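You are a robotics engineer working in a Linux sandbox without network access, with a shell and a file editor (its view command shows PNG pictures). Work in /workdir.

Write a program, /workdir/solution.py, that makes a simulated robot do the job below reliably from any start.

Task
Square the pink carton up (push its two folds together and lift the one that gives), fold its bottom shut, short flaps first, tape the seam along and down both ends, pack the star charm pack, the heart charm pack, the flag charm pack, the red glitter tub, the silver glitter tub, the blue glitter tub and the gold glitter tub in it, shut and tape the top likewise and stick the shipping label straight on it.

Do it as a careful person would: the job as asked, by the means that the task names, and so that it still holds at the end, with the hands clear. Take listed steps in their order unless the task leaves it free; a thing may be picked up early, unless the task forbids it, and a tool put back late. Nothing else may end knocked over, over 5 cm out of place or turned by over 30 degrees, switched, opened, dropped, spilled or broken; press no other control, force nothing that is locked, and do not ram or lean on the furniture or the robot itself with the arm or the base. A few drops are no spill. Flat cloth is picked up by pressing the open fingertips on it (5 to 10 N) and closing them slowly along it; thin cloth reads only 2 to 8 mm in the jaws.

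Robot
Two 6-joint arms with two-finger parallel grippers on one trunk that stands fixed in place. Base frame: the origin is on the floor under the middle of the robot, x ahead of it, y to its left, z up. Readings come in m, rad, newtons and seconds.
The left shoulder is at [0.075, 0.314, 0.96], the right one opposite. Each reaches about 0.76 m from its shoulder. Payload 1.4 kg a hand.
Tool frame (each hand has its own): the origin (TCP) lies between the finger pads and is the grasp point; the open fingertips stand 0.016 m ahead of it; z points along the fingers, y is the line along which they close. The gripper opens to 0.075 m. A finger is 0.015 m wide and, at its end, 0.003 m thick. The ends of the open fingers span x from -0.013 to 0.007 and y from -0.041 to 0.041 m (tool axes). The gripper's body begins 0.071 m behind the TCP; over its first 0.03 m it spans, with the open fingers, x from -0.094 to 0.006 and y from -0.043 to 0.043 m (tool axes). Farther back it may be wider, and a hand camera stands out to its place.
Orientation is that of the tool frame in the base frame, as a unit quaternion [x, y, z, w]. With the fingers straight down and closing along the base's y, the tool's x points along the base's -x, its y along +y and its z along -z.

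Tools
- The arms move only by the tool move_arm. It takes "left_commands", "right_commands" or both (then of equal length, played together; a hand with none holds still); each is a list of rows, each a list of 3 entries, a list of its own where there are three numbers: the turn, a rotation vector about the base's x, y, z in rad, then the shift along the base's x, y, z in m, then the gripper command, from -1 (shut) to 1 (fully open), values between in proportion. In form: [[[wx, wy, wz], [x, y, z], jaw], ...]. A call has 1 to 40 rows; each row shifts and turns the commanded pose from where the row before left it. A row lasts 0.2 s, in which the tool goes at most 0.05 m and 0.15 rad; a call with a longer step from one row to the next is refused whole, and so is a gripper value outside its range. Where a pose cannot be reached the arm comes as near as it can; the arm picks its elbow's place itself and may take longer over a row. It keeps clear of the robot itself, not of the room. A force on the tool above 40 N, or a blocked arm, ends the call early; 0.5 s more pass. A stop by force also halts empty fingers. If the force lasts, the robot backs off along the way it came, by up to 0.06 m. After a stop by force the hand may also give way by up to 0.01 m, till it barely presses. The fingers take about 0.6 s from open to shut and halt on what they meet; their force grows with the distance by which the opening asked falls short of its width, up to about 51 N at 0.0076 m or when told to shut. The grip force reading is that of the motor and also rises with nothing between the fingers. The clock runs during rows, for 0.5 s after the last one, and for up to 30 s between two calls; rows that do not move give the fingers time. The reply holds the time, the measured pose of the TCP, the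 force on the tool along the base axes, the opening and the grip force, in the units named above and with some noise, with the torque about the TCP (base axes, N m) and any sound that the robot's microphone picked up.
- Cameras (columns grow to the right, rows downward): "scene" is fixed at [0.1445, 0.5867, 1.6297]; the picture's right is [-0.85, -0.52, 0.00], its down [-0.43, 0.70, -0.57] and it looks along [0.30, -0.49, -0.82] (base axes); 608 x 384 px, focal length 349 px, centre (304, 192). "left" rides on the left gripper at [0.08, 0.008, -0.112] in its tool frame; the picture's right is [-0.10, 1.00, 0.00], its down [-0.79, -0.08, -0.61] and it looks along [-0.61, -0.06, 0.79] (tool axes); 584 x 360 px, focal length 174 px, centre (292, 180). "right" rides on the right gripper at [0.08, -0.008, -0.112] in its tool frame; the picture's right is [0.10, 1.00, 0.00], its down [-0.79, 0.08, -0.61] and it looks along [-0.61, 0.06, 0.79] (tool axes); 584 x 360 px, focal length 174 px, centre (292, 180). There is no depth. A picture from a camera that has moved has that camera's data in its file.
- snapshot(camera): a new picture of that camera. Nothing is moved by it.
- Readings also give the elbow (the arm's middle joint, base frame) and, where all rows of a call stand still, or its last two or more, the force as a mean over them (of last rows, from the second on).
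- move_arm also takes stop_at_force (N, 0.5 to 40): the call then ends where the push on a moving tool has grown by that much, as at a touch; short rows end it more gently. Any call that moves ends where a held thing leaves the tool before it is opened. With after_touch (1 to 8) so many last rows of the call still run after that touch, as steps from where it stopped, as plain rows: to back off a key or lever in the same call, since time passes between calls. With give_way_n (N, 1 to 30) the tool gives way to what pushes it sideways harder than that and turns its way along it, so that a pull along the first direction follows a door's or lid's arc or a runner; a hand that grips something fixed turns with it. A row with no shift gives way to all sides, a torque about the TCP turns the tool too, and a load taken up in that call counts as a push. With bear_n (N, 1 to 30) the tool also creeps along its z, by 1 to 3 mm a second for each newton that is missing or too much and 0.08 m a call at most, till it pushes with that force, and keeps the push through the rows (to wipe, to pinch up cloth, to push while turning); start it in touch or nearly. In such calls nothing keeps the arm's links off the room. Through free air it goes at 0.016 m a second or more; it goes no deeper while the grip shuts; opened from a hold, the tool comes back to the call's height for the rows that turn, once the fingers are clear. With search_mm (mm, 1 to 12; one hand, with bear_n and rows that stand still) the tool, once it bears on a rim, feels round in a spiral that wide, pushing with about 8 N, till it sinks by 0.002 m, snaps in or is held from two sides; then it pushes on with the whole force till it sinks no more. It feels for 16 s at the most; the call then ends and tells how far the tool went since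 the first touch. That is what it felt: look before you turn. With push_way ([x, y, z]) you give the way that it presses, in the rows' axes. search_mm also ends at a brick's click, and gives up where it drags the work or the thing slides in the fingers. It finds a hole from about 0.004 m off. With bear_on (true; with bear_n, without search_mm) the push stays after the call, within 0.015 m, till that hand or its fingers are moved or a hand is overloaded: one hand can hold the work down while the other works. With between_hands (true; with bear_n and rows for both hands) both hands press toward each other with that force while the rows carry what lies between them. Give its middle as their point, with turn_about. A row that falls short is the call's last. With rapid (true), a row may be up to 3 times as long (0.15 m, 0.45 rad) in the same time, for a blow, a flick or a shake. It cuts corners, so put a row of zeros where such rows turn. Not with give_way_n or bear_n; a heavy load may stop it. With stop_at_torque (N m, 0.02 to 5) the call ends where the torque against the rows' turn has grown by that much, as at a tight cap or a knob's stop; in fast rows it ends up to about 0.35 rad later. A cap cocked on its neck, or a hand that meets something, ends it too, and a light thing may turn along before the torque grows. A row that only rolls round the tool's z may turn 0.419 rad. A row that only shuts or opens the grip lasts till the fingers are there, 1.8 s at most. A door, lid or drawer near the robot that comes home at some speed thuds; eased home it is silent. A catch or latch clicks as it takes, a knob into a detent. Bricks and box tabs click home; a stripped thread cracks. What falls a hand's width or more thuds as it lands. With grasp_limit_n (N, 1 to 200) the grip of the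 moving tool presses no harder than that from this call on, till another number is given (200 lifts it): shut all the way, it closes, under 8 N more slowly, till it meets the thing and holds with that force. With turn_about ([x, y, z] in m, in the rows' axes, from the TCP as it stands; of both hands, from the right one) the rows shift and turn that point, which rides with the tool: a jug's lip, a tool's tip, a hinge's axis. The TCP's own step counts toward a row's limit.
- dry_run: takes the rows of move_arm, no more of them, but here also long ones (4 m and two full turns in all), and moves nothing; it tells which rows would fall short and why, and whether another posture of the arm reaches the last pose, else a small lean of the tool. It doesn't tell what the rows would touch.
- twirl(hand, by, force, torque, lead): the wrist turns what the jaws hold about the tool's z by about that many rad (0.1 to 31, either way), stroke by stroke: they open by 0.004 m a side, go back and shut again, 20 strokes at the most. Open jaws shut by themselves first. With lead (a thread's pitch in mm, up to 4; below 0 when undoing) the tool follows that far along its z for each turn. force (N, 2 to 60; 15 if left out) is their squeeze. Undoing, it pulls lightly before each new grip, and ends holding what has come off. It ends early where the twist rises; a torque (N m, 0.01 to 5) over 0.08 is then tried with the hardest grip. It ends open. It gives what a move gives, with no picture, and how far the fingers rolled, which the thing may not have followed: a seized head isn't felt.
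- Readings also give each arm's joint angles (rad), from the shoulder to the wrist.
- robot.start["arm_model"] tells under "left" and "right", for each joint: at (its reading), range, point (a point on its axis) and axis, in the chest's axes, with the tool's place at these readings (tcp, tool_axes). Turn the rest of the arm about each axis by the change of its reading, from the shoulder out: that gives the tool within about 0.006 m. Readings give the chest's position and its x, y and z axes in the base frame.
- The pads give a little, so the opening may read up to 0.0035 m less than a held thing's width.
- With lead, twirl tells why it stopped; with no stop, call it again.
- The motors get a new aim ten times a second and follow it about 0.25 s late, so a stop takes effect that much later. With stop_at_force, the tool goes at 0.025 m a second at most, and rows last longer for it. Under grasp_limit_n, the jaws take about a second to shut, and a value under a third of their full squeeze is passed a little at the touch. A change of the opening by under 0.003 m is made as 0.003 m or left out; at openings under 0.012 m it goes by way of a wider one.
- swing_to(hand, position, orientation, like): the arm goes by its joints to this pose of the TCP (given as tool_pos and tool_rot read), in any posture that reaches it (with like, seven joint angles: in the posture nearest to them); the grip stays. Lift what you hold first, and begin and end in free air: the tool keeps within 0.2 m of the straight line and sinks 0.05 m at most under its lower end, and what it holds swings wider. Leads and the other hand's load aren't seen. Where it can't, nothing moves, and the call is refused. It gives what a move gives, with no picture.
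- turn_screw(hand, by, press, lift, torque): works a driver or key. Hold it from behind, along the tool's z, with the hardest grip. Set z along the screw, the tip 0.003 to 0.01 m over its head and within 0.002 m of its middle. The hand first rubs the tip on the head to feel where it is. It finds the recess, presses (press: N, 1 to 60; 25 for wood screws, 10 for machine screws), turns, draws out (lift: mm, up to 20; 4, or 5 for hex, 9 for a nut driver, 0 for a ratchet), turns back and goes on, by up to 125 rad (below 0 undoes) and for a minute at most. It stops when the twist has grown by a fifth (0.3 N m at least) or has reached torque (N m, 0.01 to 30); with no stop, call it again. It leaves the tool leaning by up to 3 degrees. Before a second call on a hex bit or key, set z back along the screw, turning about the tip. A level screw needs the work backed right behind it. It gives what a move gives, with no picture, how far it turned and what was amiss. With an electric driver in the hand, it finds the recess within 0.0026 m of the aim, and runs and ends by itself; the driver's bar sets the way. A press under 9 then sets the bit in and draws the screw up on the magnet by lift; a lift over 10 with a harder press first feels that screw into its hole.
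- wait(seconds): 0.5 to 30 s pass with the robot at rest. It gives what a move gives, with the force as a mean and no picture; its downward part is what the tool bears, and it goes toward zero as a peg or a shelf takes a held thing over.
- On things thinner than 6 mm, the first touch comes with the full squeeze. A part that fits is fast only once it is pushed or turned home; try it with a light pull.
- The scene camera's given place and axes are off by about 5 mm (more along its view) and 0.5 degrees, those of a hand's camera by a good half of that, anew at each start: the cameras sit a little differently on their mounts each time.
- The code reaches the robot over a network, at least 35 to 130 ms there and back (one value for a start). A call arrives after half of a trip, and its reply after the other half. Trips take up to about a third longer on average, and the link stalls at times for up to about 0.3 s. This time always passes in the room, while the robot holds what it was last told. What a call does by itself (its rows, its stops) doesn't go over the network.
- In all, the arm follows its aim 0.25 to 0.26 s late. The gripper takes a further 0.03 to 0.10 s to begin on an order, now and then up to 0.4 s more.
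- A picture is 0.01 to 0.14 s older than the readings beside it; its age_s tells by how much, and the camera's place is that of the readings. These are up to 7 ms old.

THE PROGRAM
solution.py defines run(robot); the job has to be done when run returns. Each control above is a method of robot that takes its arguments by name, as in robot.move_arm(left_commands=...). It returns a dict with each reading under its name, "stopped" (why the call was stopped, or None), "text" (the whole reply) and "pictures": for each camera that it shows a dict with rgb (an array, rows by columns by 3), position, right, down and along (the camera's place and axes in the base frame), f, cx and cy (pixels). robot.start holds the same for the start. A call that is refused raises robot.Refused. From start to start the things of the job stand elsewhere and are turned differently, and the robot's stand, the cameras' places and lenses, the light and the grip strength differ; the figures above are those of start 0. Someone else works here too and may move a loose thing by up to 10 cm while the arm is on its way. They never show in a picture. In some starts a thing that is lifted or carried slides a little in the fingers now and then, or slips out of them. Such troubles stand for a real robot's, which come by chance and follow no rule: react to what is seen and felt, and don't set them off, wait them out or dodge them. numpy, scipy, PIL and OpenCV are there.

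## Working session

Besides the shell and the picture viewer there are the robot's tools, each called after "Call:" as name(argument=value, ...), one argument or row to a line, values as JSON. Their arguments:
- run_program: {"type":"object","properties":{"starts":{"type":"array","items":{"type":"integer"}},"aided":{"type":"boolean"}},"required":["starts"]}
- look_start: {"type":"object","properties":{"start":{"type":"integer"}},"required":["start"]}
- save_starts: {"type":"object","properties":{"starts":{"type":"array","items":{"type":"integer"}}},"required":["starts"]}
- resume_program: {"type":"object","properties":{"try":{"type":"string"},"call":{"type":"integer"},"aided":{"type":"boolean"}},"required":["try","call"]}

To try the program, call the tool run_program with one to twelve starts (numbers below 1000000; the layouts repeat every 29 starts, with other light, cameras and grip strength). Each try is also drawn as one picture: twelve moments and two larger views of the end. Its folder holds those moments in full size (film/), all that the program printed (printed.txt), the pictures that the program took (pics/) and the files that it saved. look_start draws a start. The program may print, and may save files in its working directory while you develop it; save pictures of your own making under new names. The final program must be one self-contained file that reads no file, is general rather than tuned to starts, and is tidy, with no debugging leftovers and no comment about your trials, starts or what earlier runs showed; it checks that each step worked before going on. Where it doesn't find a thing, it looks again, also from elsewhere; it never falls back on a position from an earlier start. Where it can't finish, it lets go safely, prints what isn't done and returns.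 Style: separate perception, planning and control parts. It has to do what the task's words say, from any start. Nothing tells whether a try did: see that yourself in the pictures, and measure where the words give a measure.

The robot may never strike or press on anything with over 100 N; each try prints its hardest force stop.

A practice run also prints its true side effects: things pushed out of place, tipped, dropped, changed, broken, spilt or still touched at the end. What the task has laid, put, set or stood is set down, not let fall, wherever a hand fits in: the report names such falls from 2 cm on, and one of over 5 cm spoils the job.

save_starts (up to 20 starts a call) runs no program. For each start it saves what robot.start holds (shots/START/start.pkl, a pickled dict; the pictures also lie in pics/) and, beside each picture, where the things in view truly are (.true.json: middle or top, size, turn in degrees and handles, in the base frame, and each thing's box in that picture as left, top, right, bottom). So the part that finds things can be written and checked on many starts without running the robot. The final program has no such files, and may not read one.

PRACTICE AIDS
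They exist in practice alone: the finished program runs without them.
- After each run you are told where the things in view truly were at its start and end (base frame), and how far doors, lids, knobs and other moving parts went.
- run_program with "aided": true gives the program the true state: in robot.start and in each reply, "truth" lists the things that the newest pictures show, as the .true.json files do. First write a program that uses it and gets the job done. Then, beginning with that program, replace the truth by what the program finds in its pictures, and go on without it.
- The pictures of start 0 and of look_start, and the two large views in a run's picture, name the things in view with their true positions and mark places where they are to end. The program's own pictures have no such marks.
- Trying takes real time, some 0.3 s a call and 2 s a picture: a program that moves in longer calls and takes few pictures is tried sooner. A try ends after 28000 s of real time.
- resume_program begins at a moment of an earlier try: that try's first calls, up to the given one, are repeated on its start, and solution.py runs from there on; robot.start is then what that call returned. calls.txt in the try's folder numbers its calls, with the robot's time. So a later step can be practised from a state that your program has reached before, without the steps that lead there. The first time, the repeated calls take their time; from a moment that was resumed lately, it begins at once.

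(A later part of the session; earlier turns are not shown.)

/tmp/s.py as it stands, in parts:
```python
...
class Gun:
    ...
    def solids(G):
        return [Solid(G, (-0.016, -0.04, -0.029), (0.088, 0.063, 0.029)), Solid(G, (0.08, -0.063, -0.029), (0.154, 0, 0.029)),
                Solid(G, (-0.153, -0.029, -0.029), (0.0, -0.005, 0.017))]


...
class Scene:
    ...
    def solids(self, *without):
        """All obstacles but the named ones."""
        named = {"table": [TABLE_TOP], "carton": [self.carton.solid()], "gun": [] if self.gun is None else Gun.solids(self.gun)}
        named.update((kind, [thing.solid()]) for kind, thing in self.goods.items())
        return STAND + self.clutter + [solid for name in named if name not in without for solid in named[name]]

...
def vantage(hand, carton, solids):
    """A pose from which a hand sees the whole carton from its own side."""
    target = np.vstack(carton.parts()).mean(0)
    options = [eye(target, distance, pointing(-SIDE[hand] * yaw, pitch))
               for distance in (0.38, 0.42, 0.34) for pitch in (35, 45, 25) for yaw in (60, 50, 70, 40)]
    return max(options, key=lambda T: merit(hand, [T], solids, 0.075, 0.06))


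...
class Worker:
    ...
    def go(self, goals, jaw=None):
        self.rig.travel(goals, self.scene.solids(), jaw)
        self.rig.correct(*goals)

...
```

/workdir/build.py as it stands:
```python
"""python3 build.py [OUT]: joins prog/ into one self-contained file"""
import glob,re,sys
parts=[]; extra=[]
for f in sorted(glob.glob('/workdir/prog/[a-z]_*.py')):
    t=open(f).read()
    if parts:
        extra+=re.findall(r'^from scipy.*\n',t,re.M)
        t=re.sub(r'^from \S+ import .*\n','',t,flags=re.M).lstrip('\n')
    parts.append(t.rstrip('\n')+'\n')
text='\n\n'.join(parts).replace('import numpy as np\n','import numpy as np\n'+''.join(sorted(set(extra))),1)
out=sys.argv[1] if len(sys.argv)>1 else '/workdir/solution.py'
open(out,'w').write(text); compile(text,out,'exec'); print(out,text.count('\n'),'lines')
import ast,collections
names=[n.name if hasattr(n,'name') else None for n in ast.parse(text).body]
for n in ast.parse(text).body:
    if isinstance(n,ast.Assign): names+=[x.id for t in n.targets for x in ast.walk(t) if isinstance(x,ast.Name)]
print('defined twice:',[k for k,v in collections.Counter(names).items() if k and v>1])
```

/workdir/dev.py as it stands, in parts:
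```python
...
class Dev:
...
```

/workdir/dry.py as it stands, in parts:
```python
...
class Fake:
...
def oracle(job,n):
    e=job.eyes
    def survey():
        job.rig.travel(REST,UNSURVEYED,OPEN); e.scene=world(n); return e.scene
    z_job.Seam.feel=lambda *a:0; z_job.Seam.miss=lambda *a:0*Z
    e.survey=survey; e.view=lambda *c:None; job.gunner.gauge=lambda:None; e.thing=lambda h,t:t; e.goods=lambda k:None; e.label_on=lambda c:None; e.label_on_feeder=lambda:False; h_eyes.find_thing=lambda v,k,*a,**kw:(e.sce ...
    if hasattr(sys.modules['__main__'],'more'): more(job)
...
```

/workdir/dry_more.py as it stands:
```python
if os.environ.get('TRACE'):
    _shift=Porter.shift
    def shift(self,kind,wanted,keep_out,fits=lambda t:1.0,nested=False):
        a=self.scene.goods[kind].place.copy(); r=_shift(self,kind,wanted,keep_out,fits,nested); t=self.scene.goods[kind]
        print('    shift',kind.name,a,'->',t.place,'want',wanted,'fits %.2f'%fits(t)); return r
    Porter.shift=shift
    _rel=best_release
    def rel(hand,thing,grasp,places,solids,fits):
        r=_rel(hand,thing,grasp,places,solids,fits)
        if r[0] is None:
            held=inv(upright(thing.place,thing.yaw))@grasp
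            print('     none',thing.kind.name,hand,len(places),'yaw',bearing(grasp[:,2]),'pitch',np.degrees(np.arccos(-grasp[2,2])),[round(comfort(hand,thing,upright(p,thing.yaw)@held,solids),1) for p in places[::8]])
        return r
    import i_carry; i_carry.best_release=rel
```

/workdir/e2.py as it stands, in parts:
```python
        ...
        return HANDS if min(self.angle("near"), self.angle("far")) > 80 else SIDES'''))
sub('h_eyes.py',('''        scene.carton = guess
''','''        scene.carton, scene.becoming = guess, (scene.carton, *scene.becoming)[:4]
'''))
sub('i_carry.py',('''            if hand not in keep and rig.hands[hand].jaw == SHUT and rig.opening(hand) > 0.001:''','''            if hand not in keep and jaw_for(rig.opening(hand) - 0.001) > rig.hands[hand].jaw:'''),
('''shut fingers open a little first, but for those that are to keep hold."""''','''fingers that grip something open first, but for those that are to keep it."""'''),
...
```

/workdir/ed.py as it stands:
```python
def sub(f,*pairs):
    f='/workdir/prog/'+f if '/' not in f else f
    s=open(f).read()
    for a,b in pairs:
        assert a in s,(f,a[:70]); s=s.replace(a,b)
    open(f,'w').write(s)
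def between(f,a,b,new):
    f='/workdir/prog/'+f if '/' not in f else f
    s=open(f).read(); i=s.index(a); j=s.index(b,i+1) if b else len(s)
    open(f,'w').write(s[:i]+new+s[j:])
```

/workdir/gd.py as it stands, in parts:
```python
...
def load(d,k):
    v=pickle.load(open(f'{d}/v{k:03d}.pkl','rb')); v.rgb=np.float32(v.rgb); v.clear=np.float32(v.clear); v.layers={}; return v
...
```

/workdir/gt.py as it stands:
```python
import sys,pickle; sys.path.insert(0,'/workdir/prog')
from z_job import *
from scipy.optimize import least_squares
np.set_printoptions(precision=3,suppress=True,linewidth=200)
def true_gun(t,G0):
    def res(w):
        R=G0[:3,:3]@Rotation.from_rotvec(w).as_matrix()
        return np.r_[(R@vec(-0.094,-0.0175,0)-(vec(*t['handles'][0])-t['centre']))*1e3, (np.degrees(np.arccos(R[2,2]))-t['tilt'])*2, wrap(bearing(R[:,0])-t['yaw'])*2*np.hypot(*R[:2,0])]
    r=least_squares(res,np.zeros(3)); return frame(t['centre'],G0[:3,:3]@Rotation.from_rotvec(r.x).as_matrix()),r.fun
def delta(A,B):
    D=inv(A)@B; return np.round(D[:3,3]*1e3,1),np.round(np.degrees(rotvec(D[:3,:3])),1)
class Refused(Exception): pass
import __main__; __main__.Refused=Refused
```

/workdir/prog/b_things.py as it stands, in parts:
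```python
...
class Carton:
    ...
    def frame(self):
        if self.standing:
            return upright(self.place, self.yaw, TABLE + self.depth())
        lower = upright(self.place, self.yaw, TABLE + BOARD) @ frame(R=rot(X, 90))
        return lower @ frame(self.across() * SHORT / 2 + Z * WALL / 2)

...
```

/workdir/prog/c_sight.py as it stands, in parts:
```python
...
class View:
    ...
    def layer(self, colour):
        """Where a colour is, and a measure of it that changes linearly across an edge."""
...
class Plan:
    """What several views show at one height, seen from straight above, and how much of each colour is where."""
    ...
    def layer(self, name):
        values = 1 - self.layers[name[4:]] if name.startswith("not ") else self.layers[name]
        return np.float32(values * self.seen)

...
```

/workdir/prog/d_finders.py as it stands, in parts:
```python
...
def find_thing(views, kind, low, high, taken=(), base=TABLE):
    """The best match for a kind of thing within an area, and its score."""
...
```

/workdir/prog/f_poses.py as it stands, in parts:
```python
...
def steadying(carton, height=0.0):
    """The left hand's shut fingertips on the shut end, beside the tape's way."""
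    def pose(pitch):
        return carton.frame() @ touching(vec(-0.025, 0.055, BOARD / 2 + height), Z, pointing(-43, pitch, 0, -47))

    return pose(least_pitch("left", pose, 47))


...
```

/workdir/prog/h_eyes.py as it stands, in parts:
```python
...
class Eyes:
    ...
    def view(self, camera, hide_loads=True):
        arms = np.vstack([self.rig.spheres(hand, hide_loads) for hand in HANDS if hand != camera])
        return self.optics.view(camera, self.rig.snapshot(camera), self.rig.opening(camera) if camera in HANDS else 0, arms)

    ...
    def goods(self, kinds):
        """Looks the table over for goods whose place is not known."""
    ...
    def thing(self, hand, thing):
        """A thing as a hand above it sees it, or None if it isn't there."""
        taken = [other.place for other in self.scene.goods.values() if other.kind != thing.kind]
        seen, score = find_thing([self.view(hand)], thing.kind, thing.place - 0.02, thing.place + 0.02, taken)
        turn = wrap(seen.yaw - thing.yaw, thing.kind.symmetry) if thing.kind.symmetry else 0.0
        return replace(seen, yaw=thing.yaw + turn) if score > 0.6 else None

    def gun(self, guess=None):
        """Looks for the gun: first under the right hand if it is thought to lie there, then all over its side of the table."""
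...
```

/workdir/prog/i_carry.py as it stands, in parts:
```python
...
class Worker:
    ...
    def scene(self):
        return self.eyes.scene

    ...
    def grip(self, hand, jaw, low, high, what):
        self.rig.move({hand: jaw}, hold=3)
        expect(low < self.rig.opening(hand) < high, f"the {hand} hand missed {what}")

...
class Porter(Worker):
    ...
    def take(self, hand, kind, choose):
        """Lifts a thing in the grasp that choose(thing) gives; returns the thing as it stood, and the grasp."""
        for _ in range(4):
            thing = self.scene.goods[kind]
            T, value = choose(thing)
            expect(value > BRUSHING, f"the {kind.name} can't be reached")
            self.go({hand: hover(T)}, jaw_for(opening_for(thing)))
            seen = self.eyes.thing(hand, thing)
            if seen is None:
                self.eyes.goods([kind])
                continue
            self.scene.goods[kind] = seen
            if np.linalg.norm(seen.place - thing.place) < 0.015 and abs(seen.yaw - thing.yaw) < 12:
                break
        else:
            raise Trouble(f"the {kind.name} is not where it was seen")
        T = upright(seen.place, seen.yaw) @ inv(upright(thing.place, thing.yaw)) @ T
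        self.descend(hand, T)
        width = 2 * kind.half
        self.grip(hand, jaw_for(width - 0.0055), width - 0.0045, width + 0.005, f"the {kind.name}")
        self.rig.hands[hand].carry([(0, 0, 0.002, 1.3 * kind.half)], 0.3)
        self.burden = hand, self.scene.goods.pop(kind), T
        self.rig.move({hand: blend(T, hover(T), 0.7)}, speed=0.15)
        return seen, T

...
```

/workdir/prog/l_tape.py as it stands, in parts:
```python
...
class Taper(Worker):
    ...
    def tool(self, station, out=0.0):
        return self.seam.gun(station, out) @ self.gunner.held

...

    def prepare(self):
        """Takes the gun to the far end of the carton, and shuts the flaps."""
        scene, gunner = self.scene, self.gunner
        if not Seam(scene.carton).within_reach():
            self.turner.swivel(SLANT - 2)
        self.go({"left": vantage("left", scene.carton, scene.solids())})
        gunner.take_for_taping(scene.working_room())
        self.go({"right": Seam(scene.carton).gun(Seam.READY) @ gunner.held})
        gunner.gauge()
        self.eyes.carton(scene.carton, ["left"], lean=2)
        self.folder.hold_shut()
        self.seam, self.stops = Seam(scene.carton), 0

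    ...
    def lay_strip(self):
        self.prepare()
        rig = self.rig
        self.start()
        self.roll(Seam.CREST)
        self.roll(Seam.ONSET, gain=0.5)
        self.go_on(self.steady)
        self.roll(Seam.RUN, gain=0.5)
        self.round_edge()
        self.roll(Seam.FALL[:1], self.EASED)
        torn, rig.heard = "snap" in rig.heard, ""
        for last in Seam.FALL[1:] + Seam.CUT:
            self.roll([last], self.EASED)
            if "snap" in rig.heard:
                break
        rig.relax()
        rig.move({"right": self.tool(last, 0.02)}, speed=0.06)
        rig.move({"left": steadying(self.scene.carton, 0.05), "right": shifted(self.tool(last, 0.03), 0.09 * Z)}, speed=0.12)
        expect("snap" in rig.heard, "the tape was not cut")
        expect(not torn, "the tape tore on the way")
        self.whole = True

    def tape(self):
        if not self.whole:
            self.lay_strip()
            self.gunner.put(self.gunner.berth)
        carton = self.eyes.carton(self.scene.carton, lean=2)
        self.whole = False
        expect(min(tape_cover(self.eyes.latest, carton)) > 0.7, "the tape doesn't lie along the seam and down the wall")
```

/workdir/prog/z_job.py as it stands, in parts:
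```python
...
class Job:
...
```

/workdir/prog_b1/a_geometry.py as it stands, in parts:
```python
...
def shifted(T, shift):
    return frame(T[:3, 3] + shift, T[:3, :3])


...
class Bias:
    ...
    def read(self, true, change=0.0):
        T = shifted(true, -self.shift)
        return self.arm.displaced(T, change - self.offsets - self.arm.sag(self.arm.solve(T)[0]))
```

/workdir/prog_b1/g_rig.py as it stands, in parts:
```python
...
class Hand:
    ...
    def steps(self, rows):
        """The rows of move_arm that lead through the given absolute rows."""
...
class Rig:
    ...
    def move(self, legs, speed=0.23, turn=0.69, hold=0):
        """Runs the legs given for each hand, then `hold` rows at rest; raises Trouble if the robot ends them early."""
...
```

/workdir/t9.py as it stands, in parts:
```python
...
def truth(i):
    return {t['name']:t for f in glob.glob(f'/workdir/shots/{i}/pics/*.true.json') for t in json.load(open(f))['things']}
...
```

View /workdir/v/a.png

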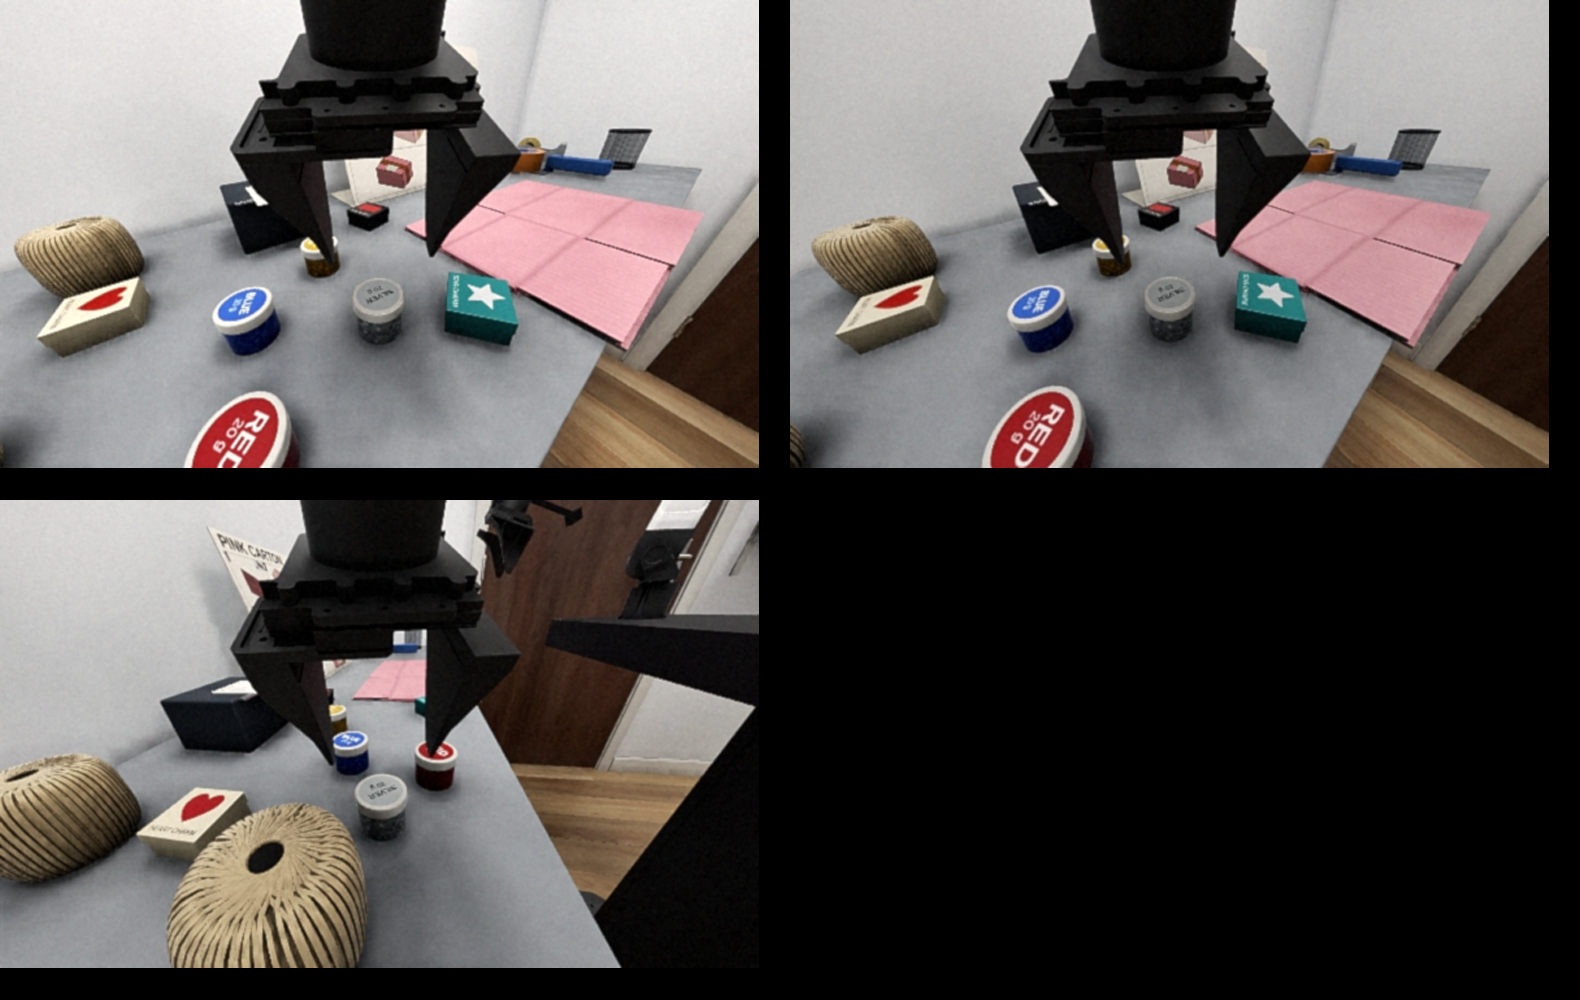

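```bash
cd /workdir && sed -n '/^class Kind/,/^class Gun/p' prog/b_things.py; sed -n '/^class Plan/,/^def \|^@data/p' prog/c_sight.py; sed -n '/^class View/,/^class Plan/p' prog/c_sight.py | grep -n -A45 "def layer\|^def colour\|^LAYERS\|^COLOURS" | head -80; grep -n "silver glitter tub \[.*s0\.[56]\|red glitter tub \[.*s0\.4" runs/058_start*/printed.txt | cut -c1-150
```

```text
class Kind:
    """A thing that is known by its top: its height, half its width, and rings (from, to, colour) round its middle."""

    name: str
    height: float
    half: float
    shape: object
    zones: tuple
    symmetry: float = 0.0


def pack(name, ground, emblem):
    zones = (-1, 0.008, emblem), (0.018, 0.0235, ground), (0.0235, 0.0265, "edge"), (0.027, 0.032, "not " + ground)
    return Kind(name + " charm pack", 0.026, 0.025, square, zones, 90.0)


def tub(name, lid):
    zones = (0.009, 0.015, lid), (0.017, 0.02, "pale"), (0.019, 0.022, "edge"), (0.023, 0.028, "not pale")
    return Kind(name + " glitter tub", 0.036, 0.02, disc, zones + ((0.021, 0.026, "not " + lid),))


GOODS = (pack("star", "teal", "pale"), pack("heart", "cream", "red"), pack("flag", "charcoal", "red"),
         tub("red", "red"), tub("silver", "white"), tub("blue", "blue"), tub("gold", "yellow"))
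LABEL = Kind("shipping label", 0.075, 0.045, oblong,
             ((-1, 0.022, "pale"), (0.025, 0.029, "white"), (0.0285, 0.0315, "edge"), (0.032, 0.038, "not pale")), 180.0)
ROLL = Kind("tape roll", 0.053, 0.051, disc, ((0.01, 0.027, "blue"), (0.036, 0.048, "orange"), (0.049, 0.053, "edge")))


@dataclass(frozen=True)
class Thing:
    kind: Kind
    place: np.ndarray
    yaw: float = 0.0

    def solid(self):
        half = self.kind.half
        return Solid(upright(self.place, self.yaw), (-half, -half, 0), (half, half, self.kind.height))


def feeder(label):
    """The box that holds the label out toward the robot, and the label's free end."""
    T = upright(label.place, wrap(label.yaw, 180))
    return [Solid(T, (-0.022, -0.053, 0), (0.1, 0.053, LABEL.height)), Solid(T, (-0.046, -0.031, 0.068), (0, 0.031, 0.08))]


class Gun:
class Plan:
    """What several views show at one height, seen from straight above, and how much of each colour is where."""

    def __init__(self, views, low, high, height, step):
        self.points, self.step = grid(low, high, height, step), step
        total, weights = np.full(self.points.shape, 1e-6), np.full(self.points.shape[:2], 1e-6)
        for view in views:
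            rgb, seen = view.lookup(self.points)
            ray = view.pose[:3, 3] - self.points
            weight = seen * (ray[..., 2].clip(0) / (ray * ray).sum(2)) ** 3
            total += rgb * (weight / view.table_grey())[..., None]
            weights += weight
        self.seen, self.rgb = weights > 0.002, np.float32(total / weights[..., None])
        log = np.log(self.rgb + 0.03)
        red, blue, light = log[..., 0] - log[..., 1], log[..., 2] - log[..., 1], self.rgb.mean(2)
        around = cv2.medianBlur(np.uint8(100 * light.clip(0.75, 1.2)), 2 * round(0.05 / step) + 1) / 100
        light, tint = light / around, np.hypot(red, blue)
        slopes = [cv2.Sobel(cv2.GaussianBlur(np.log(self.rgb + 0.15), (0, 0), 0.001 / step), -1, *way) / (8 * step)
                  for way in ((1, 0), (0, 1))]
        self.layers = {
            "edge": ramp(np.linalg.norm(np.dstack(slopes), axis=2), 20, 120),
            "teal": ramp(red, -0.1, -0.3) * ramp(abs(blue), 0.35, 0.2) * ramp(light, 0.3, 0.5),
            "red": ramp(red, 0.25, 0.6) * ramp(abs(blue), 0.6, 0.35) * ramp(self.rgb[..., 0], 0.4, 0.6),
            "blue": ramp(blue, 0.1, 0.3) * ramp(red, -0.05, -0.2) * ramp(self.rgb[..., 2], 0.25, 0.4),
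            "yellow": ramp(blue, -0.15, -0.45) * ramp(red, 0.4, 0.28) * ramp(light, 0.6, 0.85),
            "orange": ramp(blue, -0.3, -0.6) * ramp(red, 0.25, 0.4),
            "cream": ramp(blue, -0.03, -0.09) * ramp(tint, 0.45, 0.3) * ramp(light, 0.95, 1.15),
            "white": ramp(tint, 0.3, 0.15) * ramp(light, 1.0, 1.25),
            "pale": ramp(light, 0.9, 1.2),
            "charcoal": ramp(light, 0.9, 0.6) * ramp(light, 0.1, 0.22) * ramp(red, 0.7, 0.4),
            "wood": ramp(red - blue, 0.25, 0.45) * ramp(blue, -0.1, -0.2),
            "table": ramp(tint, 0.22, 0.14) * ramp(red - blue, 0.09, 0.04) * ramp(light, 0.45, 0.6)}

    def layer(self, name):
        values = 1 - self.layers[name[4:]] if name.startswith("not ") else self.layers[name]
        return np.float32(values * self.seen)

    def match(self, zones, shape, yaws, taken=()):
        """The place and yaw at which rings of given colours fit best, and the score, from 0 to 1.

        A zone is (inner size, outer size, colour); shape(u, v) is the size of the ring that a point lies on.
        """
        span = np.arange(-round(0.065 / self.step), round(0.065 / self.step) + 1) * self.step
        x, y = np.meshgrid(span, span, indexing="ij")
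        free = np.ones(self.seen.shape, bool)
        for place in taken:
            free &= np.linalg.norm(self.points[..., :2] - place, axis=2) > 0.033
        scores = []
        for yaw in yaws:
            size, score = shape(x * cos(yaw) + y * sin(yaw), y * cos(yaw) - x * sin(yaw)), free * 1.0
            for inner, outer, colour in zones:
                ring = np.float32(ramp(size, inner - self.step / 2, inner + self.step / 2) *
                                  ramp(size, outer + self.step / 2, outer - self.step / 2))
                share = cv2.filter2D(self.layer(colour), -1, ring / ring.sum(), borderType=cv2.BORDER_CONSTANT)
                score = score * share.clip(0) ** (1 / len(zones))
            scores.append(score)
        k, row, column = np.unravel_index(np.argmax(scores), np.shape(scores))
        return self.points[row, column, :2], yaws[k], scores[k][row, column]


def outline(view, parts, spacing=6.0):
64:    def layer(self, colour):
65-        """Where a colour is, and a measure of it that changes linearly across an edge."""
66-        if colour == "black":
67-            light = self.rgb.mean(2)
68-            return np.float32(light < 0.45 * np.percentile(light[::4, ::4], 80)), -light
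69-        if colour == "lit pink":
70-            mask, amount = self.layer("pink")
71-            red = self.rgb[..., 0]
72-            return mask * (red > 0.78 * cv2.dilate(red * mask, np.ones((9, 9), np.uint8))), red + 0.5 * amount
73-        if colour == "deep blue":
74-            mask, amount = self.layer("blue")
75-            return mask * (amount > 0.5 * cv2.dilate(amount, np.ones((15, 15), np.uint8))), self.rgb[..., 2].copy()
76-        if colour not in self.layers:
77-            (red_low, red_high), (blue_low, blue_high), mix = self.COLOURS[colour]
78-            log = np.log(self.rgb + 4)
79-            red, blue = log[..., 0] - log[..., 1], log[..., 2] - log[..., 1]
80-            mask = (red > red_low) & (red < red_high) & (blue > blue_low) & (blue < blue_high) & (self.rgb.max(2) > 28)
81-            self.layers[colour] = mask.astype(np.float32), self.rgb @ np.float32(mix)
82-        return self.layers[colour]
83-
84-
85-def ramp(value, low, high):
86-    return np.clip((value - low) / (high - low), 0, 1)
87-
88-
89-class Plan:
runs/058_start22/printed.txt:17:   silver glitter tub [23] (540,19) s0.60 err(-7,4) 0 z0.758 t0
runs/058_start22/printed.txt:18:   silver glitter tub [28] (541,18) s0.57 err(-6,3) 0 z0.758 t0
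runs/058_start22/printed.txt:19:   silver glitter tub [33] (542,18) s0.63 err(-5,3) 0 z0.758 t0
runs/058_start22/printed.txt:55:   red glitter tub [44] (406,7) s0.46 err(-1,-2) 0 z0.758 t0
runs/058_start24/printed.txt:5:   silver glitter tub [21] (506,6) s0.57 err(-4,2) 0 z0.758 t0
runs/058_start24/printed.txt:6:   silver glitter tub [26] (506,7) s0.60 err(-4,3) 0 z0.758 t0
runs/058_start7/printed.txt:42:   silver glitter tub [28] (505,-154) s0.66 err(-12,3) 0 z0.758 t0
```

```bash
cd /workdir && cat > /tmp/t.py <<'EOF'
import sys; sys.path.insert(0,'/workdir')
from gt import *
import glob,re
rng=np.random.default_rng(0); pos={};neg={}
for d in sorted(glob.glob('/workdir/runs/058_start*')):
    for m in re.finditer(r'(\w+ (?:glitter tub|charm pack)) \[(\d+)\] ',open(d+'/printed.txt').read()):
        try: v=pickle.load(open(f'{d}/v{int(m[2]):03d}.pkl','rb'))
        except FileNotFoundError: continue
        v.rgb=np.float32(v.rgb); v.clear=np.float32(v.clear)
        kind=next(k for k in GOODS if k.name==m[1]); t=v.truth.get(kind.name)
        if not t: continue
        p=np.array(t['centre'][:2]); others=[np.array(v.truth[k.name]['centre'][:2]) for k in GOODS if k.name in v.truth and k!=kind]
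        pos.setdefault(kind.name,[]).append(round(float(find_thing([v],kind,p-0.02,p+0.02,others)[1]),2))
        for _ in range(2):
            a=rng.uniform(0,360); q=p+0.085*vec(cos(a),sin(a))
            th,s=find_thing([v],kind,q-0.02,q+0.02,others+[p]); neg.setdefault(kind.name,[]).append(round(float(s),2))
for k in pos: print(k,sorted(pos[k])[:6],sorted(neg[k])[-8:])
EOF
python3 /tmp/t.py; sed -n 40,62p runs/058_start22/printed.txt | cut -c1-200
```

```text
heart charm pack [0.8, 0.93, 0.94, 0.96, 0.97, 0.97] [0.04, 0.07, 0.07, 0.09, 0.14, 0.14, 0.14, 0.18]
flag charm pack [0.73, 0.78, 0.79, 0.8, 0.82, 0.82] [0.24, 0.3, 0.32, 0.33, 0.4, 0.4, 0.47, 0.48]
gold glitter tub [0.74, 0.79, 0.86, 0.9, 0.9, 0.9] [0.4, 0.4, 0.4, 0.41, 0.44, 0.44, 0.49, 0.53]
red glitter tub [0.47, 0.77, 0.88, 0.9, 0.9, 0.91] [0.34, 0.38, 0.42, 0.43, 0.45, 0.46, 0.48, 0.49]
silver glitter tub [0.57, 0.58, 0.6, 0.6, 0.63, 0.67] [0.6, 0.61, 0.61, 0.61, 0.62, 0.63, 0.65, 0.67]
star charm pack [0.87, 0.89, 0.89, 0.92, 0.93, 0.93] [0.44, 0.46, 0.5, 0.53, 0.55, 0.57, 0.64, 0.64]
blue glitter tub [0.8, 0.88, 0.89, 0.89, 0.91, 0.92] [0.34, 0.34, 0.34, 0.36, 0.38, 0.38, 0.39, 0.48]
[170] let_go:34 l(409,305,761) e(0,0,-1) F(1,0,1) w64 | 
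[171] let_go:35 l(409,305,827) e(4,1,-5) F(0,1,-2) w64 | 
   blue glitter tub [36] (409,305) s0.92 err(-6,-2) 0 z0.758 t0
   red glitter tub [37] (349,2) s0.88 err(-3,-1) 0 z0.758 t0
[176] descend:23 l(343,5,785) e(-4,2,-2) F(-4,4,0) w64 | 
[177] descend:24 l(349,1,768) e(0,-1,0) F(0,1,3) w64 | 
[178] descend:25 l(350,2,761) e(1,0,-1) F(-4,3,1) w64 | 
[179] grip:28 l(351,1,761) e(2,-1,-1) F(0,0,1) w35 | 

## TROUBLE call 120 t=179 make room: the left hand missed the red glitter tub ['make_room:52', 'make_room:165', 'clear:149', '<genexpr>:149', 'put_by:143']
Trying again: the left hand missed the red glitter tub.
[181] back_off:45 l(348,3,827) e(2,-1,-4) F(0,0,-3) w35 r(296,-420,1049) e(3,-2,0) F(-2,1,-3) w75 | 
   carton [38, 39, 40] (496,-149) y-90 l89 f(-1,1,0,0) a0.96 n270 err(-1,0,0) 0.1 | C(497,-149,742) y-90 t0 bw=178
   carton [38, 39, 40] (496,-149) y-90 l89 f(-1,1,0,0) a0.96 n270 err(-1,0,0) 0.1 | C(497,-149,742) y-90 t0 bw=178
   carton [41, 42, 43] (496,-148) y-90 l89 f(-2,3,0,0) a0.95 n311 err(-1,1,0) -0.1 | C(497,-149,742) y-90 t0 bw=178
   red glitter tub [44] (406,7) s0.46 err(-1,-2) 0 z0.758 t0
   red glitter tub [49] (405,8) s0.91 err(-2,-1) 0 z0.758 t0
[211] descend:23 l(401,12,784) e(-3,4,-3) F(-3,3,1) w64 | 
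[212] descend:24 l(406,8,767) e(1,0,-1) F(-4,3,1) w64 | 
[213] descend:25 l(407,7,764) e(2,-1,1) F(-1,-1,3) w64 | 
[215] grip:28 l(408,5,763) e(3,-3,0) F(-5,4,1) w38 | 
[216] take:75 l(408,7,806) e(5,-3,-5) F(0,-1,-2) w38 | 
[221] descend:23 l(393,382,787) e(0,1,0) F(0,0,2) w38 | 
```

```bash
cd /workdir && cat > /tmp/t.py <<'EOF'
import sys; sys.path.insert(0,'/workdir')
from gt import *
import glob,re
rng=np.random.default_rng(0); P=[];N=[]
kind=GOODS[4]
Z2=[(-1,0.011,'edge'),(0.009,0.015,'white'),(0.009,0.015,'pale'),(0.009,0.015,'table'),(0.017,0.02,'pale'),(0.019,0.022,'edge'),(0.023,0.028,'not pale'),(0.021,0.026,'not white'),(0.013,0.016,'not edge')]
def shares(v,th):
    plan=Plan([v],th.place-0.06,th.place+0.06,TABLE+kind.height,0.001); r=np.linalg.norm(plan.points[...,:2]-th.place,axis=2)
    return [plan.layer(c)[(r>a)&(r<b)].mean() for a,b,c in Z2]
for d in sorted(glob.glob('/workdir/runs/058_start*')):
    for m in re.finditer(r'(\w+ (?:glitter tub|charm pack)) \[(\d+)\] ',open(d+'/printed.txt').read()):
        try: v=pickle.load(open(f'{d}/v{int(m[2]):03d}.pkl','rb'))
        except FileNotFoundError: continue
        v.rgb=np.float32(v.rgb); v.clear=np.float32(v.clear)
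        t=v.truth.get(m[1])
        if not t: continue
        p=np.array(t['centre'][:2]); others=[np.array(v.truth[k.name]['centre'][:2]) for k in GOODS if k.name in v.truth and k!=kind]
        if m[1]==kind.name:
            th,s=find_thing([v],kind,p-0.02,p+0.02,others); P.append([s,*shares(v,th)])
        if kind.name in v.truth: others.append(np.array(v.truth[kind.name]['centre'][:2]))
        a=rng.uniform(0,360); q=p+0.075*vec(cos(a),sin(a))
        th,s=find_thing([v],kind,q-0.02,q+0.02,others); N.append([s,*shares(v,th)])
np.set_printoptions(precision=2)
print(Z2); print(np.array(sorted(P))); print(np.array(sorted(N)[-14:]),len(N))
EOF
python3 /tmp/t.py
```

```text
[(-1, 0.011, 'edge'), (0.009, 0.015, 'white'), (0.009, 0.015, 'pale'), (0.009, 0.015, 'table'), (0.017, 0.02, 'pale'), (0.019, 0.022, 'edge'), (0.023, 0.028, 'not pale'), (0.021, 0.026, 'not white'), (0.013, 0.016, 'not edge')]
[[0.57 0.56 0.26 0.37 0.89 0.37 0.69 0.92 0.99 0.65]
 [0.58 0.5  0.17 0.43 1.   0.78 0.56 0.84 0.98 0.8 ]
 [0.6  0.6  0.29 0.39 0.87 0.4  0.71 0.94 0.99 0.61]
 [0.6  0.53 0.21 0.46 1.   0.79 0.57 0.87 0.97 0.79]
 [0.63 0.6  0.28 0.42 0.94 0.54 0.71 0.94 0.99 0.63]
 [0.67 0.52 0.44 0.67 0.92 0.55 0.68 0.85 0.98 0.85]
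 [0.74 0.53 0.97 0.98 0.99 0.96 0.69 0.58 0.6  0.89]
 [0.77 0.62 0.48 0.67 0.99 0.76 0.75 0.99 1.   0.67]
 [0.81 0.58 0.52 0.74 1.   0.93 0.84 0.88 0.96 0.72]
 [0.85 0.4  0.99 0.99 1.   0.88 0.88 0.73 0.82 0.94]
 [0.85 0.56 0.96 0.98 1.   0.99 0.9  0.67 0.79 0.85]
 [0.86 0.48 0.93 0.95 1.   0.9  0.84 0.77 0.93 0.91]
 [0.95 0.48 0.96 0.98 1.   0.99 0.97 0.85 0.97 0.85]
 [0.96 0.62 0.91 0.93 1.   0.98 0.98 0.98 0.98 0.78]
 [0.96 0.18 0.98 0.99 0.7  0.98 0.99 0.92 0.98 0.98]
 [0.97 0.55 0.94 0.96 1.   1.   0.99 0.97 0.98 0.89]]
[[0.6  0.   0.71 0.86 1.   0.67 0.39 0.62 0.66 0.98]
 [0.6  0.   0.95 1.   1.   0.79 0.32 0.53 0.64 0.92]
 [0.61 0.2  0.66 0.71 0.7  0.52 0.46 0.72 0.76 0.69]
 [0.61 0.   0.55 0.71 0.71 0.58 0.47 0.73 0.82 0.82]
 [0.61 0.   0.65 0.78 1.   0.54 0.42 0.67 0.7  0.89]
 [0.62 0.   0.94 0.99 1.   0.68 0.29 0.67 0.74 0.91]
 [0.62 0.29 0.8  0.84 0.   0.54 0.54 0.61 0.65 0.6 ]
 [0.63 0.2  0.61 0.68 1.   0.55 0.51 0.74 0.8  0.73]
 [0.63 0.01 0.94 0.98 1.   0.73 0.29 0.69 0.79 0.88]
 [0.64 0.01 0.81 0.95 1.   0.75 0.41 0.62 0.68 0.95]
 [0.65 0.04 0.89 0.97 1.   0.74 0.42 0.59 0.68 0.82]
 [0.66 0.71 0.58 0.71 0.   1.   0.64 0.63 0.51 0.56]
 [0.67 0.23 0.73 0.82 0.93 0.52 0.64 0.72 0.77 0.61]
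 [0.7  0.46 0.79 0.8  0.88 0.68 0.73 0.67 0.67 0.66]] 97
```

```bash
cd /workdir && cat > /tmp/e.py <<'EOF'
import sys; sys.path.insert(0,'/workdir')
from ed import *
sub('h_eyes.py',('''        """A thing as a hand above it sees it, or None if it isn't there."""
        taken = [other.place for other in self.scene.goods.values() if other.kind != thing.kind]
        seen, score = find_thing([self.view(hand)], thing.kind, thing.place - 0.02, thing.place + 0.02, taken)
''','''        """A thing as a hand above it sees it: about where it was, unless it plainly stands farther off; or None."""
        views, taken = [self.view(hand)], [other.place for other in self.scene.goods.values() if other.kind != thing.kind]
        seen, score = find_thing(views, thing.kind, thing.place - 0.02, thing.place + 0.02, taken)
        if score < 0.75 and (moved := find_thing(views, thing.kind, thing.place - 0.11, thing.place + 0.11, taken))[1] > 0.8:
            seen, score = moved
'''),("if score > 0.6 else None\n\n    def gun","if score > 0.52 else None\n\n    def gun"))
sub('i_carry.py',('''        width = 2 * kind.half
        self.grip(''','''        width = 2 * kind.half
        del self.scene.goods[kind]
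        self.grip('''),("self.burden = hand, self.scene.goods.pop(kind), T","self.burden = hand, seen, T"))
EOF
python3 /tmp/e.py; (OMP_NUM_THREADS=1 python3 dry.py 24 16 18 0 > /tmp/a.txt 2>&1 &) ; OMP_NUM_THREADS=1 python3 dry.py 22 25 27 28; sleep 10; cat /tmp/a.txt
```

```text
22
shfrsbg
t=932 cpu=64
   fold the bottom's short flaps: arms -0.009@fold_short_flaps:109
   tape the bottom: things -0.007@let_go:34
   fold the top's short flaps: arms -0.008@fold_short_flaps:109
   tape the top: things -0.007@let_go:34
   stick the label on: clutter -0.012@peel:31/l8
25
shfrsbg
t=931 cpu=39
   fold the bottom's short flaps: arms -0.009@fold_short_flaps:109
   fold the bottom's long flaps: arms 0.009@fold_long_flaps:168
   tape the bottom: things -0.007@let_go:34, arms 0.012@lay_strip:121
   lay the carton on its side: clutter 0.003@close:21/l7
   fold the top's short flaps: arms -0.008@fold_short_flaps:109
   start the top's first long flap: clutter -0.003@start_long_flap:149/l20
   tape the top: things -0.007@let_go:34, arms 0.011@lay_strip:121
   stick the label on: clutter -0.012@peel:31/l8
27
shfrsbg
t=937 cpu=47
   fold the bottom's short flaps: arms -0.009@fold_short_flaps:109
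   tape the bottom: things -0.007@let_go:34
   fold the top's short flaps: arms -0.008@fold_short_flaps:109
   tape the top: things -0.007@let_go:34
   stick the label on: clutter -0.012@peel:31/l8
28
shfrsbg
t=999 cpu=40
   square the carton up: things -0.005@square:44
   fold the bottom's short flaps: arms -0.009@fold_short_flaps:109
   fold the bottom's long flaps: arms 0.009@fold_long_flaps:168
   tape the bottom: things -0.007@let_go:34
   pack 3 of the goods: clutter -0.000@descend:23/l10
   fold the top's short flaps: arms -0.008@fold_short_flaps:109
   tape the top: clutter 0.002@put:238/r18, things -0.007@let_go:34, arms 0.011@lay_strip:121
   stick the label on: clutter -0.012@peel:31/l8
24
rshfsbg
t=1012 cpu=54
   make room: clutter -0.008@descend:24/l7
   fold the bottom's short flaps: arms -0.009@fold_short_flaps:109
   tape the bottom: things -0.007@let_go:34
   fold the top's short flaps: arms -0.008@fold_short_flaps:109
   tape the top: things -0.007@let_go:34
   stick the label on: clutter -0.012@peel:31/l8
16
shfrsbg
t=929 cpu=45
   fold the bottom's short flaps: arms -0.009@fold_short_flaps:109
   tape the bottom: things -0.007@let_go:34
   fold the top's short flaps: arms -0.008@fold_short_flaps:109
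   tape the top: things -0.007@let_go:34
   stick the label on: clutter -0.012@peel:31/l8
18
shfrsbg
t=885 cpu=37
   square the carton up: things -0.004@square:52
   fold the bottom's short flaps: arms -0.009@fold_short_flaps:109
   fold the bottom's long flaps: arms 0.009@fold_long_flaps:168
   tape the bottom: things -0.007@let_go:34, arms -0.020@put:238
   fold the top's short flaps: arms -0.008@fold_short_flaps:109
   tape the top: things -0.007@let_go:34, arms -0.001@put:238
   stick the label on: clutter -0.012@peel:31/l8
0
shfrsbg
t=928 cpu=33
   fold the bottom's short flaps: arms -0.009@fold_short_flaps:109
   fold the bottom's long flaps: arms 0.009@fold_long_flaps:168
   tape the bottom: things -0.007@let_go:34
   fold the top's short flaps: arms -0.008@fold_short_flaps:109
   tape the top: things -0.007@let_go:34, arms 0.011@lay_strip:121
   stick the label on: clutter -0.012@peel:31/l8
```

```bash
cd /workdir && cat > /tmp/e.py <<'EOF'
import sys; sys.path.insert(0,'/workdir')
from ed import *
sub('l_tape.py',('''            self.lay_strip()
''','''            self.lay_strip()
            self.stand_by()
'''),('''    def prepare(self):''','''    def stand_by(self):
        self.go({"left": vantage("left", self.scene.carton, self.scene.solids())})

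    def prepare(self):'''),('''        self.go({"left": vantage("left", scene.carton, scene.solids())})
        gunner.take_for''','''        self.stand_by()
        gunner.take_for'''))
EOF
python3 /tmp/e.py; OMP_NUM_THREADS=1 python3 dry.py -l 'tape the bottom' 18; rm -rf prog_b2; cp -r prog prog_b2; python3 build.py /tmp/s.py
cat > solution.py <<'EOF'
import sys; sys.path.insert(0,'/workdir')
from dev import *
def run(robot): Dev(robot,verbose=('',),peek=('tape','long flap','lay the carton','label','square'),limit=1450).run()
EOF
df -h /workdir | tail -1
```

```text
18

t=270 cpu=11
   square the carton up: things -0.004@square:52
   fold the bottom's short flaps: arms -0.009@fold_short_flaps:109
   fold the bottom's long flaps: arms 0.009@fold_long_flaps:168
   tape the bottom: things -0.007@let_go:34, arms -0.033@stand_by:52
/tmp/s.py 2820 lines
defined twice: []
/dev/vda        252G  5.3G   76G   7% /
```

```bash
cd /workdir && cat prog/e_routes.py; cat > /tmp/t.py <<'EOF'
import sys; sys.path.insert(0,'/workdir'); sys.argv=['x']
from dry import *
import g_rig
r0=g_rig.route
def route(name,a,b,solids,opening,load,other):
    legs,free=r0(name,a,b,solids,opening,load,other)
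    if 'tape' in step: print(name,a[:3,3],'->',b[:3,3],len(legs),round(free,3),[f.name for f in traceback.extract_stack()][-5:-2])
    return legs,free
g_rig.route=route
r=Fake(18); job=r.job=Job(r); oracle(job,18)
for step,f in job.steps()[:9]: f()
EOF
OMP_NUM_THREADS=1 python3 /tmp/t.py
```

```text
from d_finders import *

# ---------------------------------------------------------------------------------------------------------------------
# Planning: ways through free air
# ---------------------------------------------------------------------------------------------------------------------

TABLE_TOP = Solid(frame(), (0.1, -1.5, 0.0), (1.5, 1.5, TABLE))
STAND = [Solid(frame(), (-0.5, -0.5, 0.0), (0.165, 0.5, 0.89)), Solid(frame(), (-0.3, -0.37, 0.0), (0.04, 0.37, 1.04))]
FURNITURE = [TABLE_TOP, *STAND]
ROW_SHIFT, ROW_TURN = 0.041, 0.123


def clearance(own, solids, other=None):
    """The least room between spheres and the solids or another set of spheres."""
    least = min((solid.distance(own[:, :3]) - own[:, 3]).min() for solid in solids)
    if other is not None:
        apart = np.linalg.norm(own[:, None, :3] - other[:, :3], axis=2) - own[:, 3:] - other[:, 3]
        least = min(least, apart.min())
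    return least


def route(hand, start, goal, solids, opening, load=(), other=None, margin=0.03):
    """Poses that lead from start to goal by the joints, with the arm raised as much as the obstacles ask for,
    and how much of the wanted room is missing on the way."""
    arm = ARMS[hand]
    a, b = arm.solve(start)[0], arm.solve(goal)[0]

    def free(q):
        return clearance(balls(hand, q, opening, load), solids, other)

    s = np.linspace(0, 1, 33)
    first, last = min(margin, free(a) - 0.002), min(margin, free(b) - 0.002)
    wanted = np.minimum(np.interp(s, [0.05, 0.2], [first, margin]), np.interp(s, [0.8, 0.95], [margin, last]))
    missing, way = np.inf, None
    for rise, delay in [(0, 0)] + list(itertools.product((0.07, 0.14, 0.22, 0.32, 0.45, 0.6), (0, 0.2))):
        along = np.clip((s - delay) / (1 - 2 * delay), 0, 1)
        path = a + np.outer(along * along * (3 - 2 * along) if delay else along, b - a)
        path[:, 1] -= rise * np.sin(np.pi * s).clip(0) ** 0.7
        short = max(room - free(q) for room, q in zip(wanted, path))
        if short < missing - 0.002:
            missing, way = short, path
        if missing <= 0:
            break
    poses = [arm.pose(q) for q in way]
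    length = np.cumsum([0] + [max(shift / ROW_SHIFT, turn / ROW_TURN) for shift, turn in map(gap, poses, poses[1:])])
    marks = np.linspace(0, length[-1], int(np.ceil(length[-1])) + 1)[1:-1]
    return [arm.pose(vec(*(np.interp(mark, length, joint) for joint in way.T))) for mark in marks] + [goal], missing
left [ 0.382 -0.049  1.073] -> [ 0.382 -0.049  1.073] 1 -0.054 ['prepare', 'stand_by', 'go']
right [ 0.343 -0.272  1.073] -> [ 0.444 -0.535  0.833] 10 -0.004 ['carry_to', 'take', 'go']
right [ 0.449 -0.535  0.803] -> [ 0.456 -0.54   0.803] 5 -0.002 ['carry_to', 'put', 'go']
right [ 0.452 -0.543  0.833] -> [ 0.448 -0.545  0.833] 26 -0.002 ['take_for_taping', 'take', 'go']
right [ 0.456 -0.54   0.803] -> [ 0.565 -0.277  1.119] 38 -0.002 ['lay_strip', 'prepare', 'go']
left [ 0.382 -0.049  1.073] -> [ 0.382 -0.049  1.073] 1 -0.054 ['lay_strip', 'prepare', 'carton']
left [ 0.382 -0.049  1.073] -> [ 0.401 -0.121  1.022] 3 -0.002 ['prepare', 'hold_shut', 'go']
left [ 0.477 -0.107  0.985] -> [ 0.382 -0.049  1.068] 18 0.019 ['tape', 'stand_by', 'go']
right [ 0.332 -0.045  1.152] -> [ 0.456 -0.54   0.803] 29 0.032 ['tape', 'put', 'go']
left [ 0.382 -0.049  1.068] -> [ 0.382 -0.049  1.068] 1 -0.104 ['<module>', 'tape', 'carton']
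right [ 0.448 -0.545  0.833] -> [ 0.343 -0.272  1.068] 27 -0.002 ['<module>', 'tape', 'carton']
```

```bash
cd /workdir && cat > /tmp/e.py <<'EOF'
import sys; sys.path.insert(0,'/workdir')
from ed import *
sub('l_tape.py',('''            self.lay_strip()
            self.stand_by()
''','''            self.lay_strip()
'''),('''    def stand_by(self):
        self.go({"left": vantage("left", self.scene.carton, self.scene.solids())})

''',''),('''        self.stand_by()
        gunner.take_for''','''        self.go({"left": vantage("left", scene.carton, scene.solids())})
        gunner.take_for'''),
('''        rig.move({"left": steadying(self.scene.carton, 0.05), "right": shifted(self.tool(last, 0.03), 0.09 * Z)}, speed=0.12)
''','''        aside = shifted(self.tool(last, 0.035), 0.09 * (Z - self.seam.frame[:3, 1]))
        rig.move({"left": steadying(self.scene.carton, 0.05), "right": aside}, speed=0.12)
'''))
EOF
python3 /tmp/e.py; (OMP_NUM_THREADS=1 python3 dry.py -f 'tape the bottom' -l 'tape the bottom' 2 28 8 1 > /tmp/a.txt &); OMP_NUM_THREADS=1 python3 dry.py -f 'tape the bottom' -l 'tape the bottom' 18 19 20 6; cat /tmp/a.txt
```

```text
18

t=267 cpu=11
   tape the bottom: things -0.007@let_go:34, arms -0.006@put:238
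19

t=331 cpu=12
   tape the bottom: things -0.007@let_go:34
20

t=303 cpu=11
   tape the bottom: things -0.007@let_go:34
6

t=300 cpu=11
   tape the bottom: things -0.007@let_go:34, arms 0.012@lay_strip:121
```

```bash
cd /workdir && cat /tmp/a.txt; sed -i 's/0.09 \* (Z - self.seam.frame\[:3, 1\]))/0.08 * Z - 0.15 * self.seam.frame[:3, 1])/' prog/l_tape.py; (OMP_NUM_THREADS=1 python3 dry.py -f 'tape the bottom' -l 'tape the bottom' 2 28 > /tmp/a.txt &); OMP_NUM_THREADS=1 python3 dry.py -f 'tape the bottom' -l 'tape the bottom' 18 19; sleep 3; cat /tmp/a.txt
```

```text
18

t=268 cpu=12
   tape the bottom: things -0.007@let_go:34, room r -1.823@put:238, arms -0.003@put:238
19

t=332 cpu=12
   tape the bottom: things -0.007@let_go:34
2

t=301 cpu=12
   tape the bottom: things -0.007@let_go:34, arms 0.012@lay_strip:121
28

t=291 cpu=12
   tape the bottom: things -0.007@let_go:34
8

t=302 cpu=18
   tape the bottom: things -0.007@let_go:34
1

t=302 cpu=12
   tape the bottom: things -0.007@let_go:34
```

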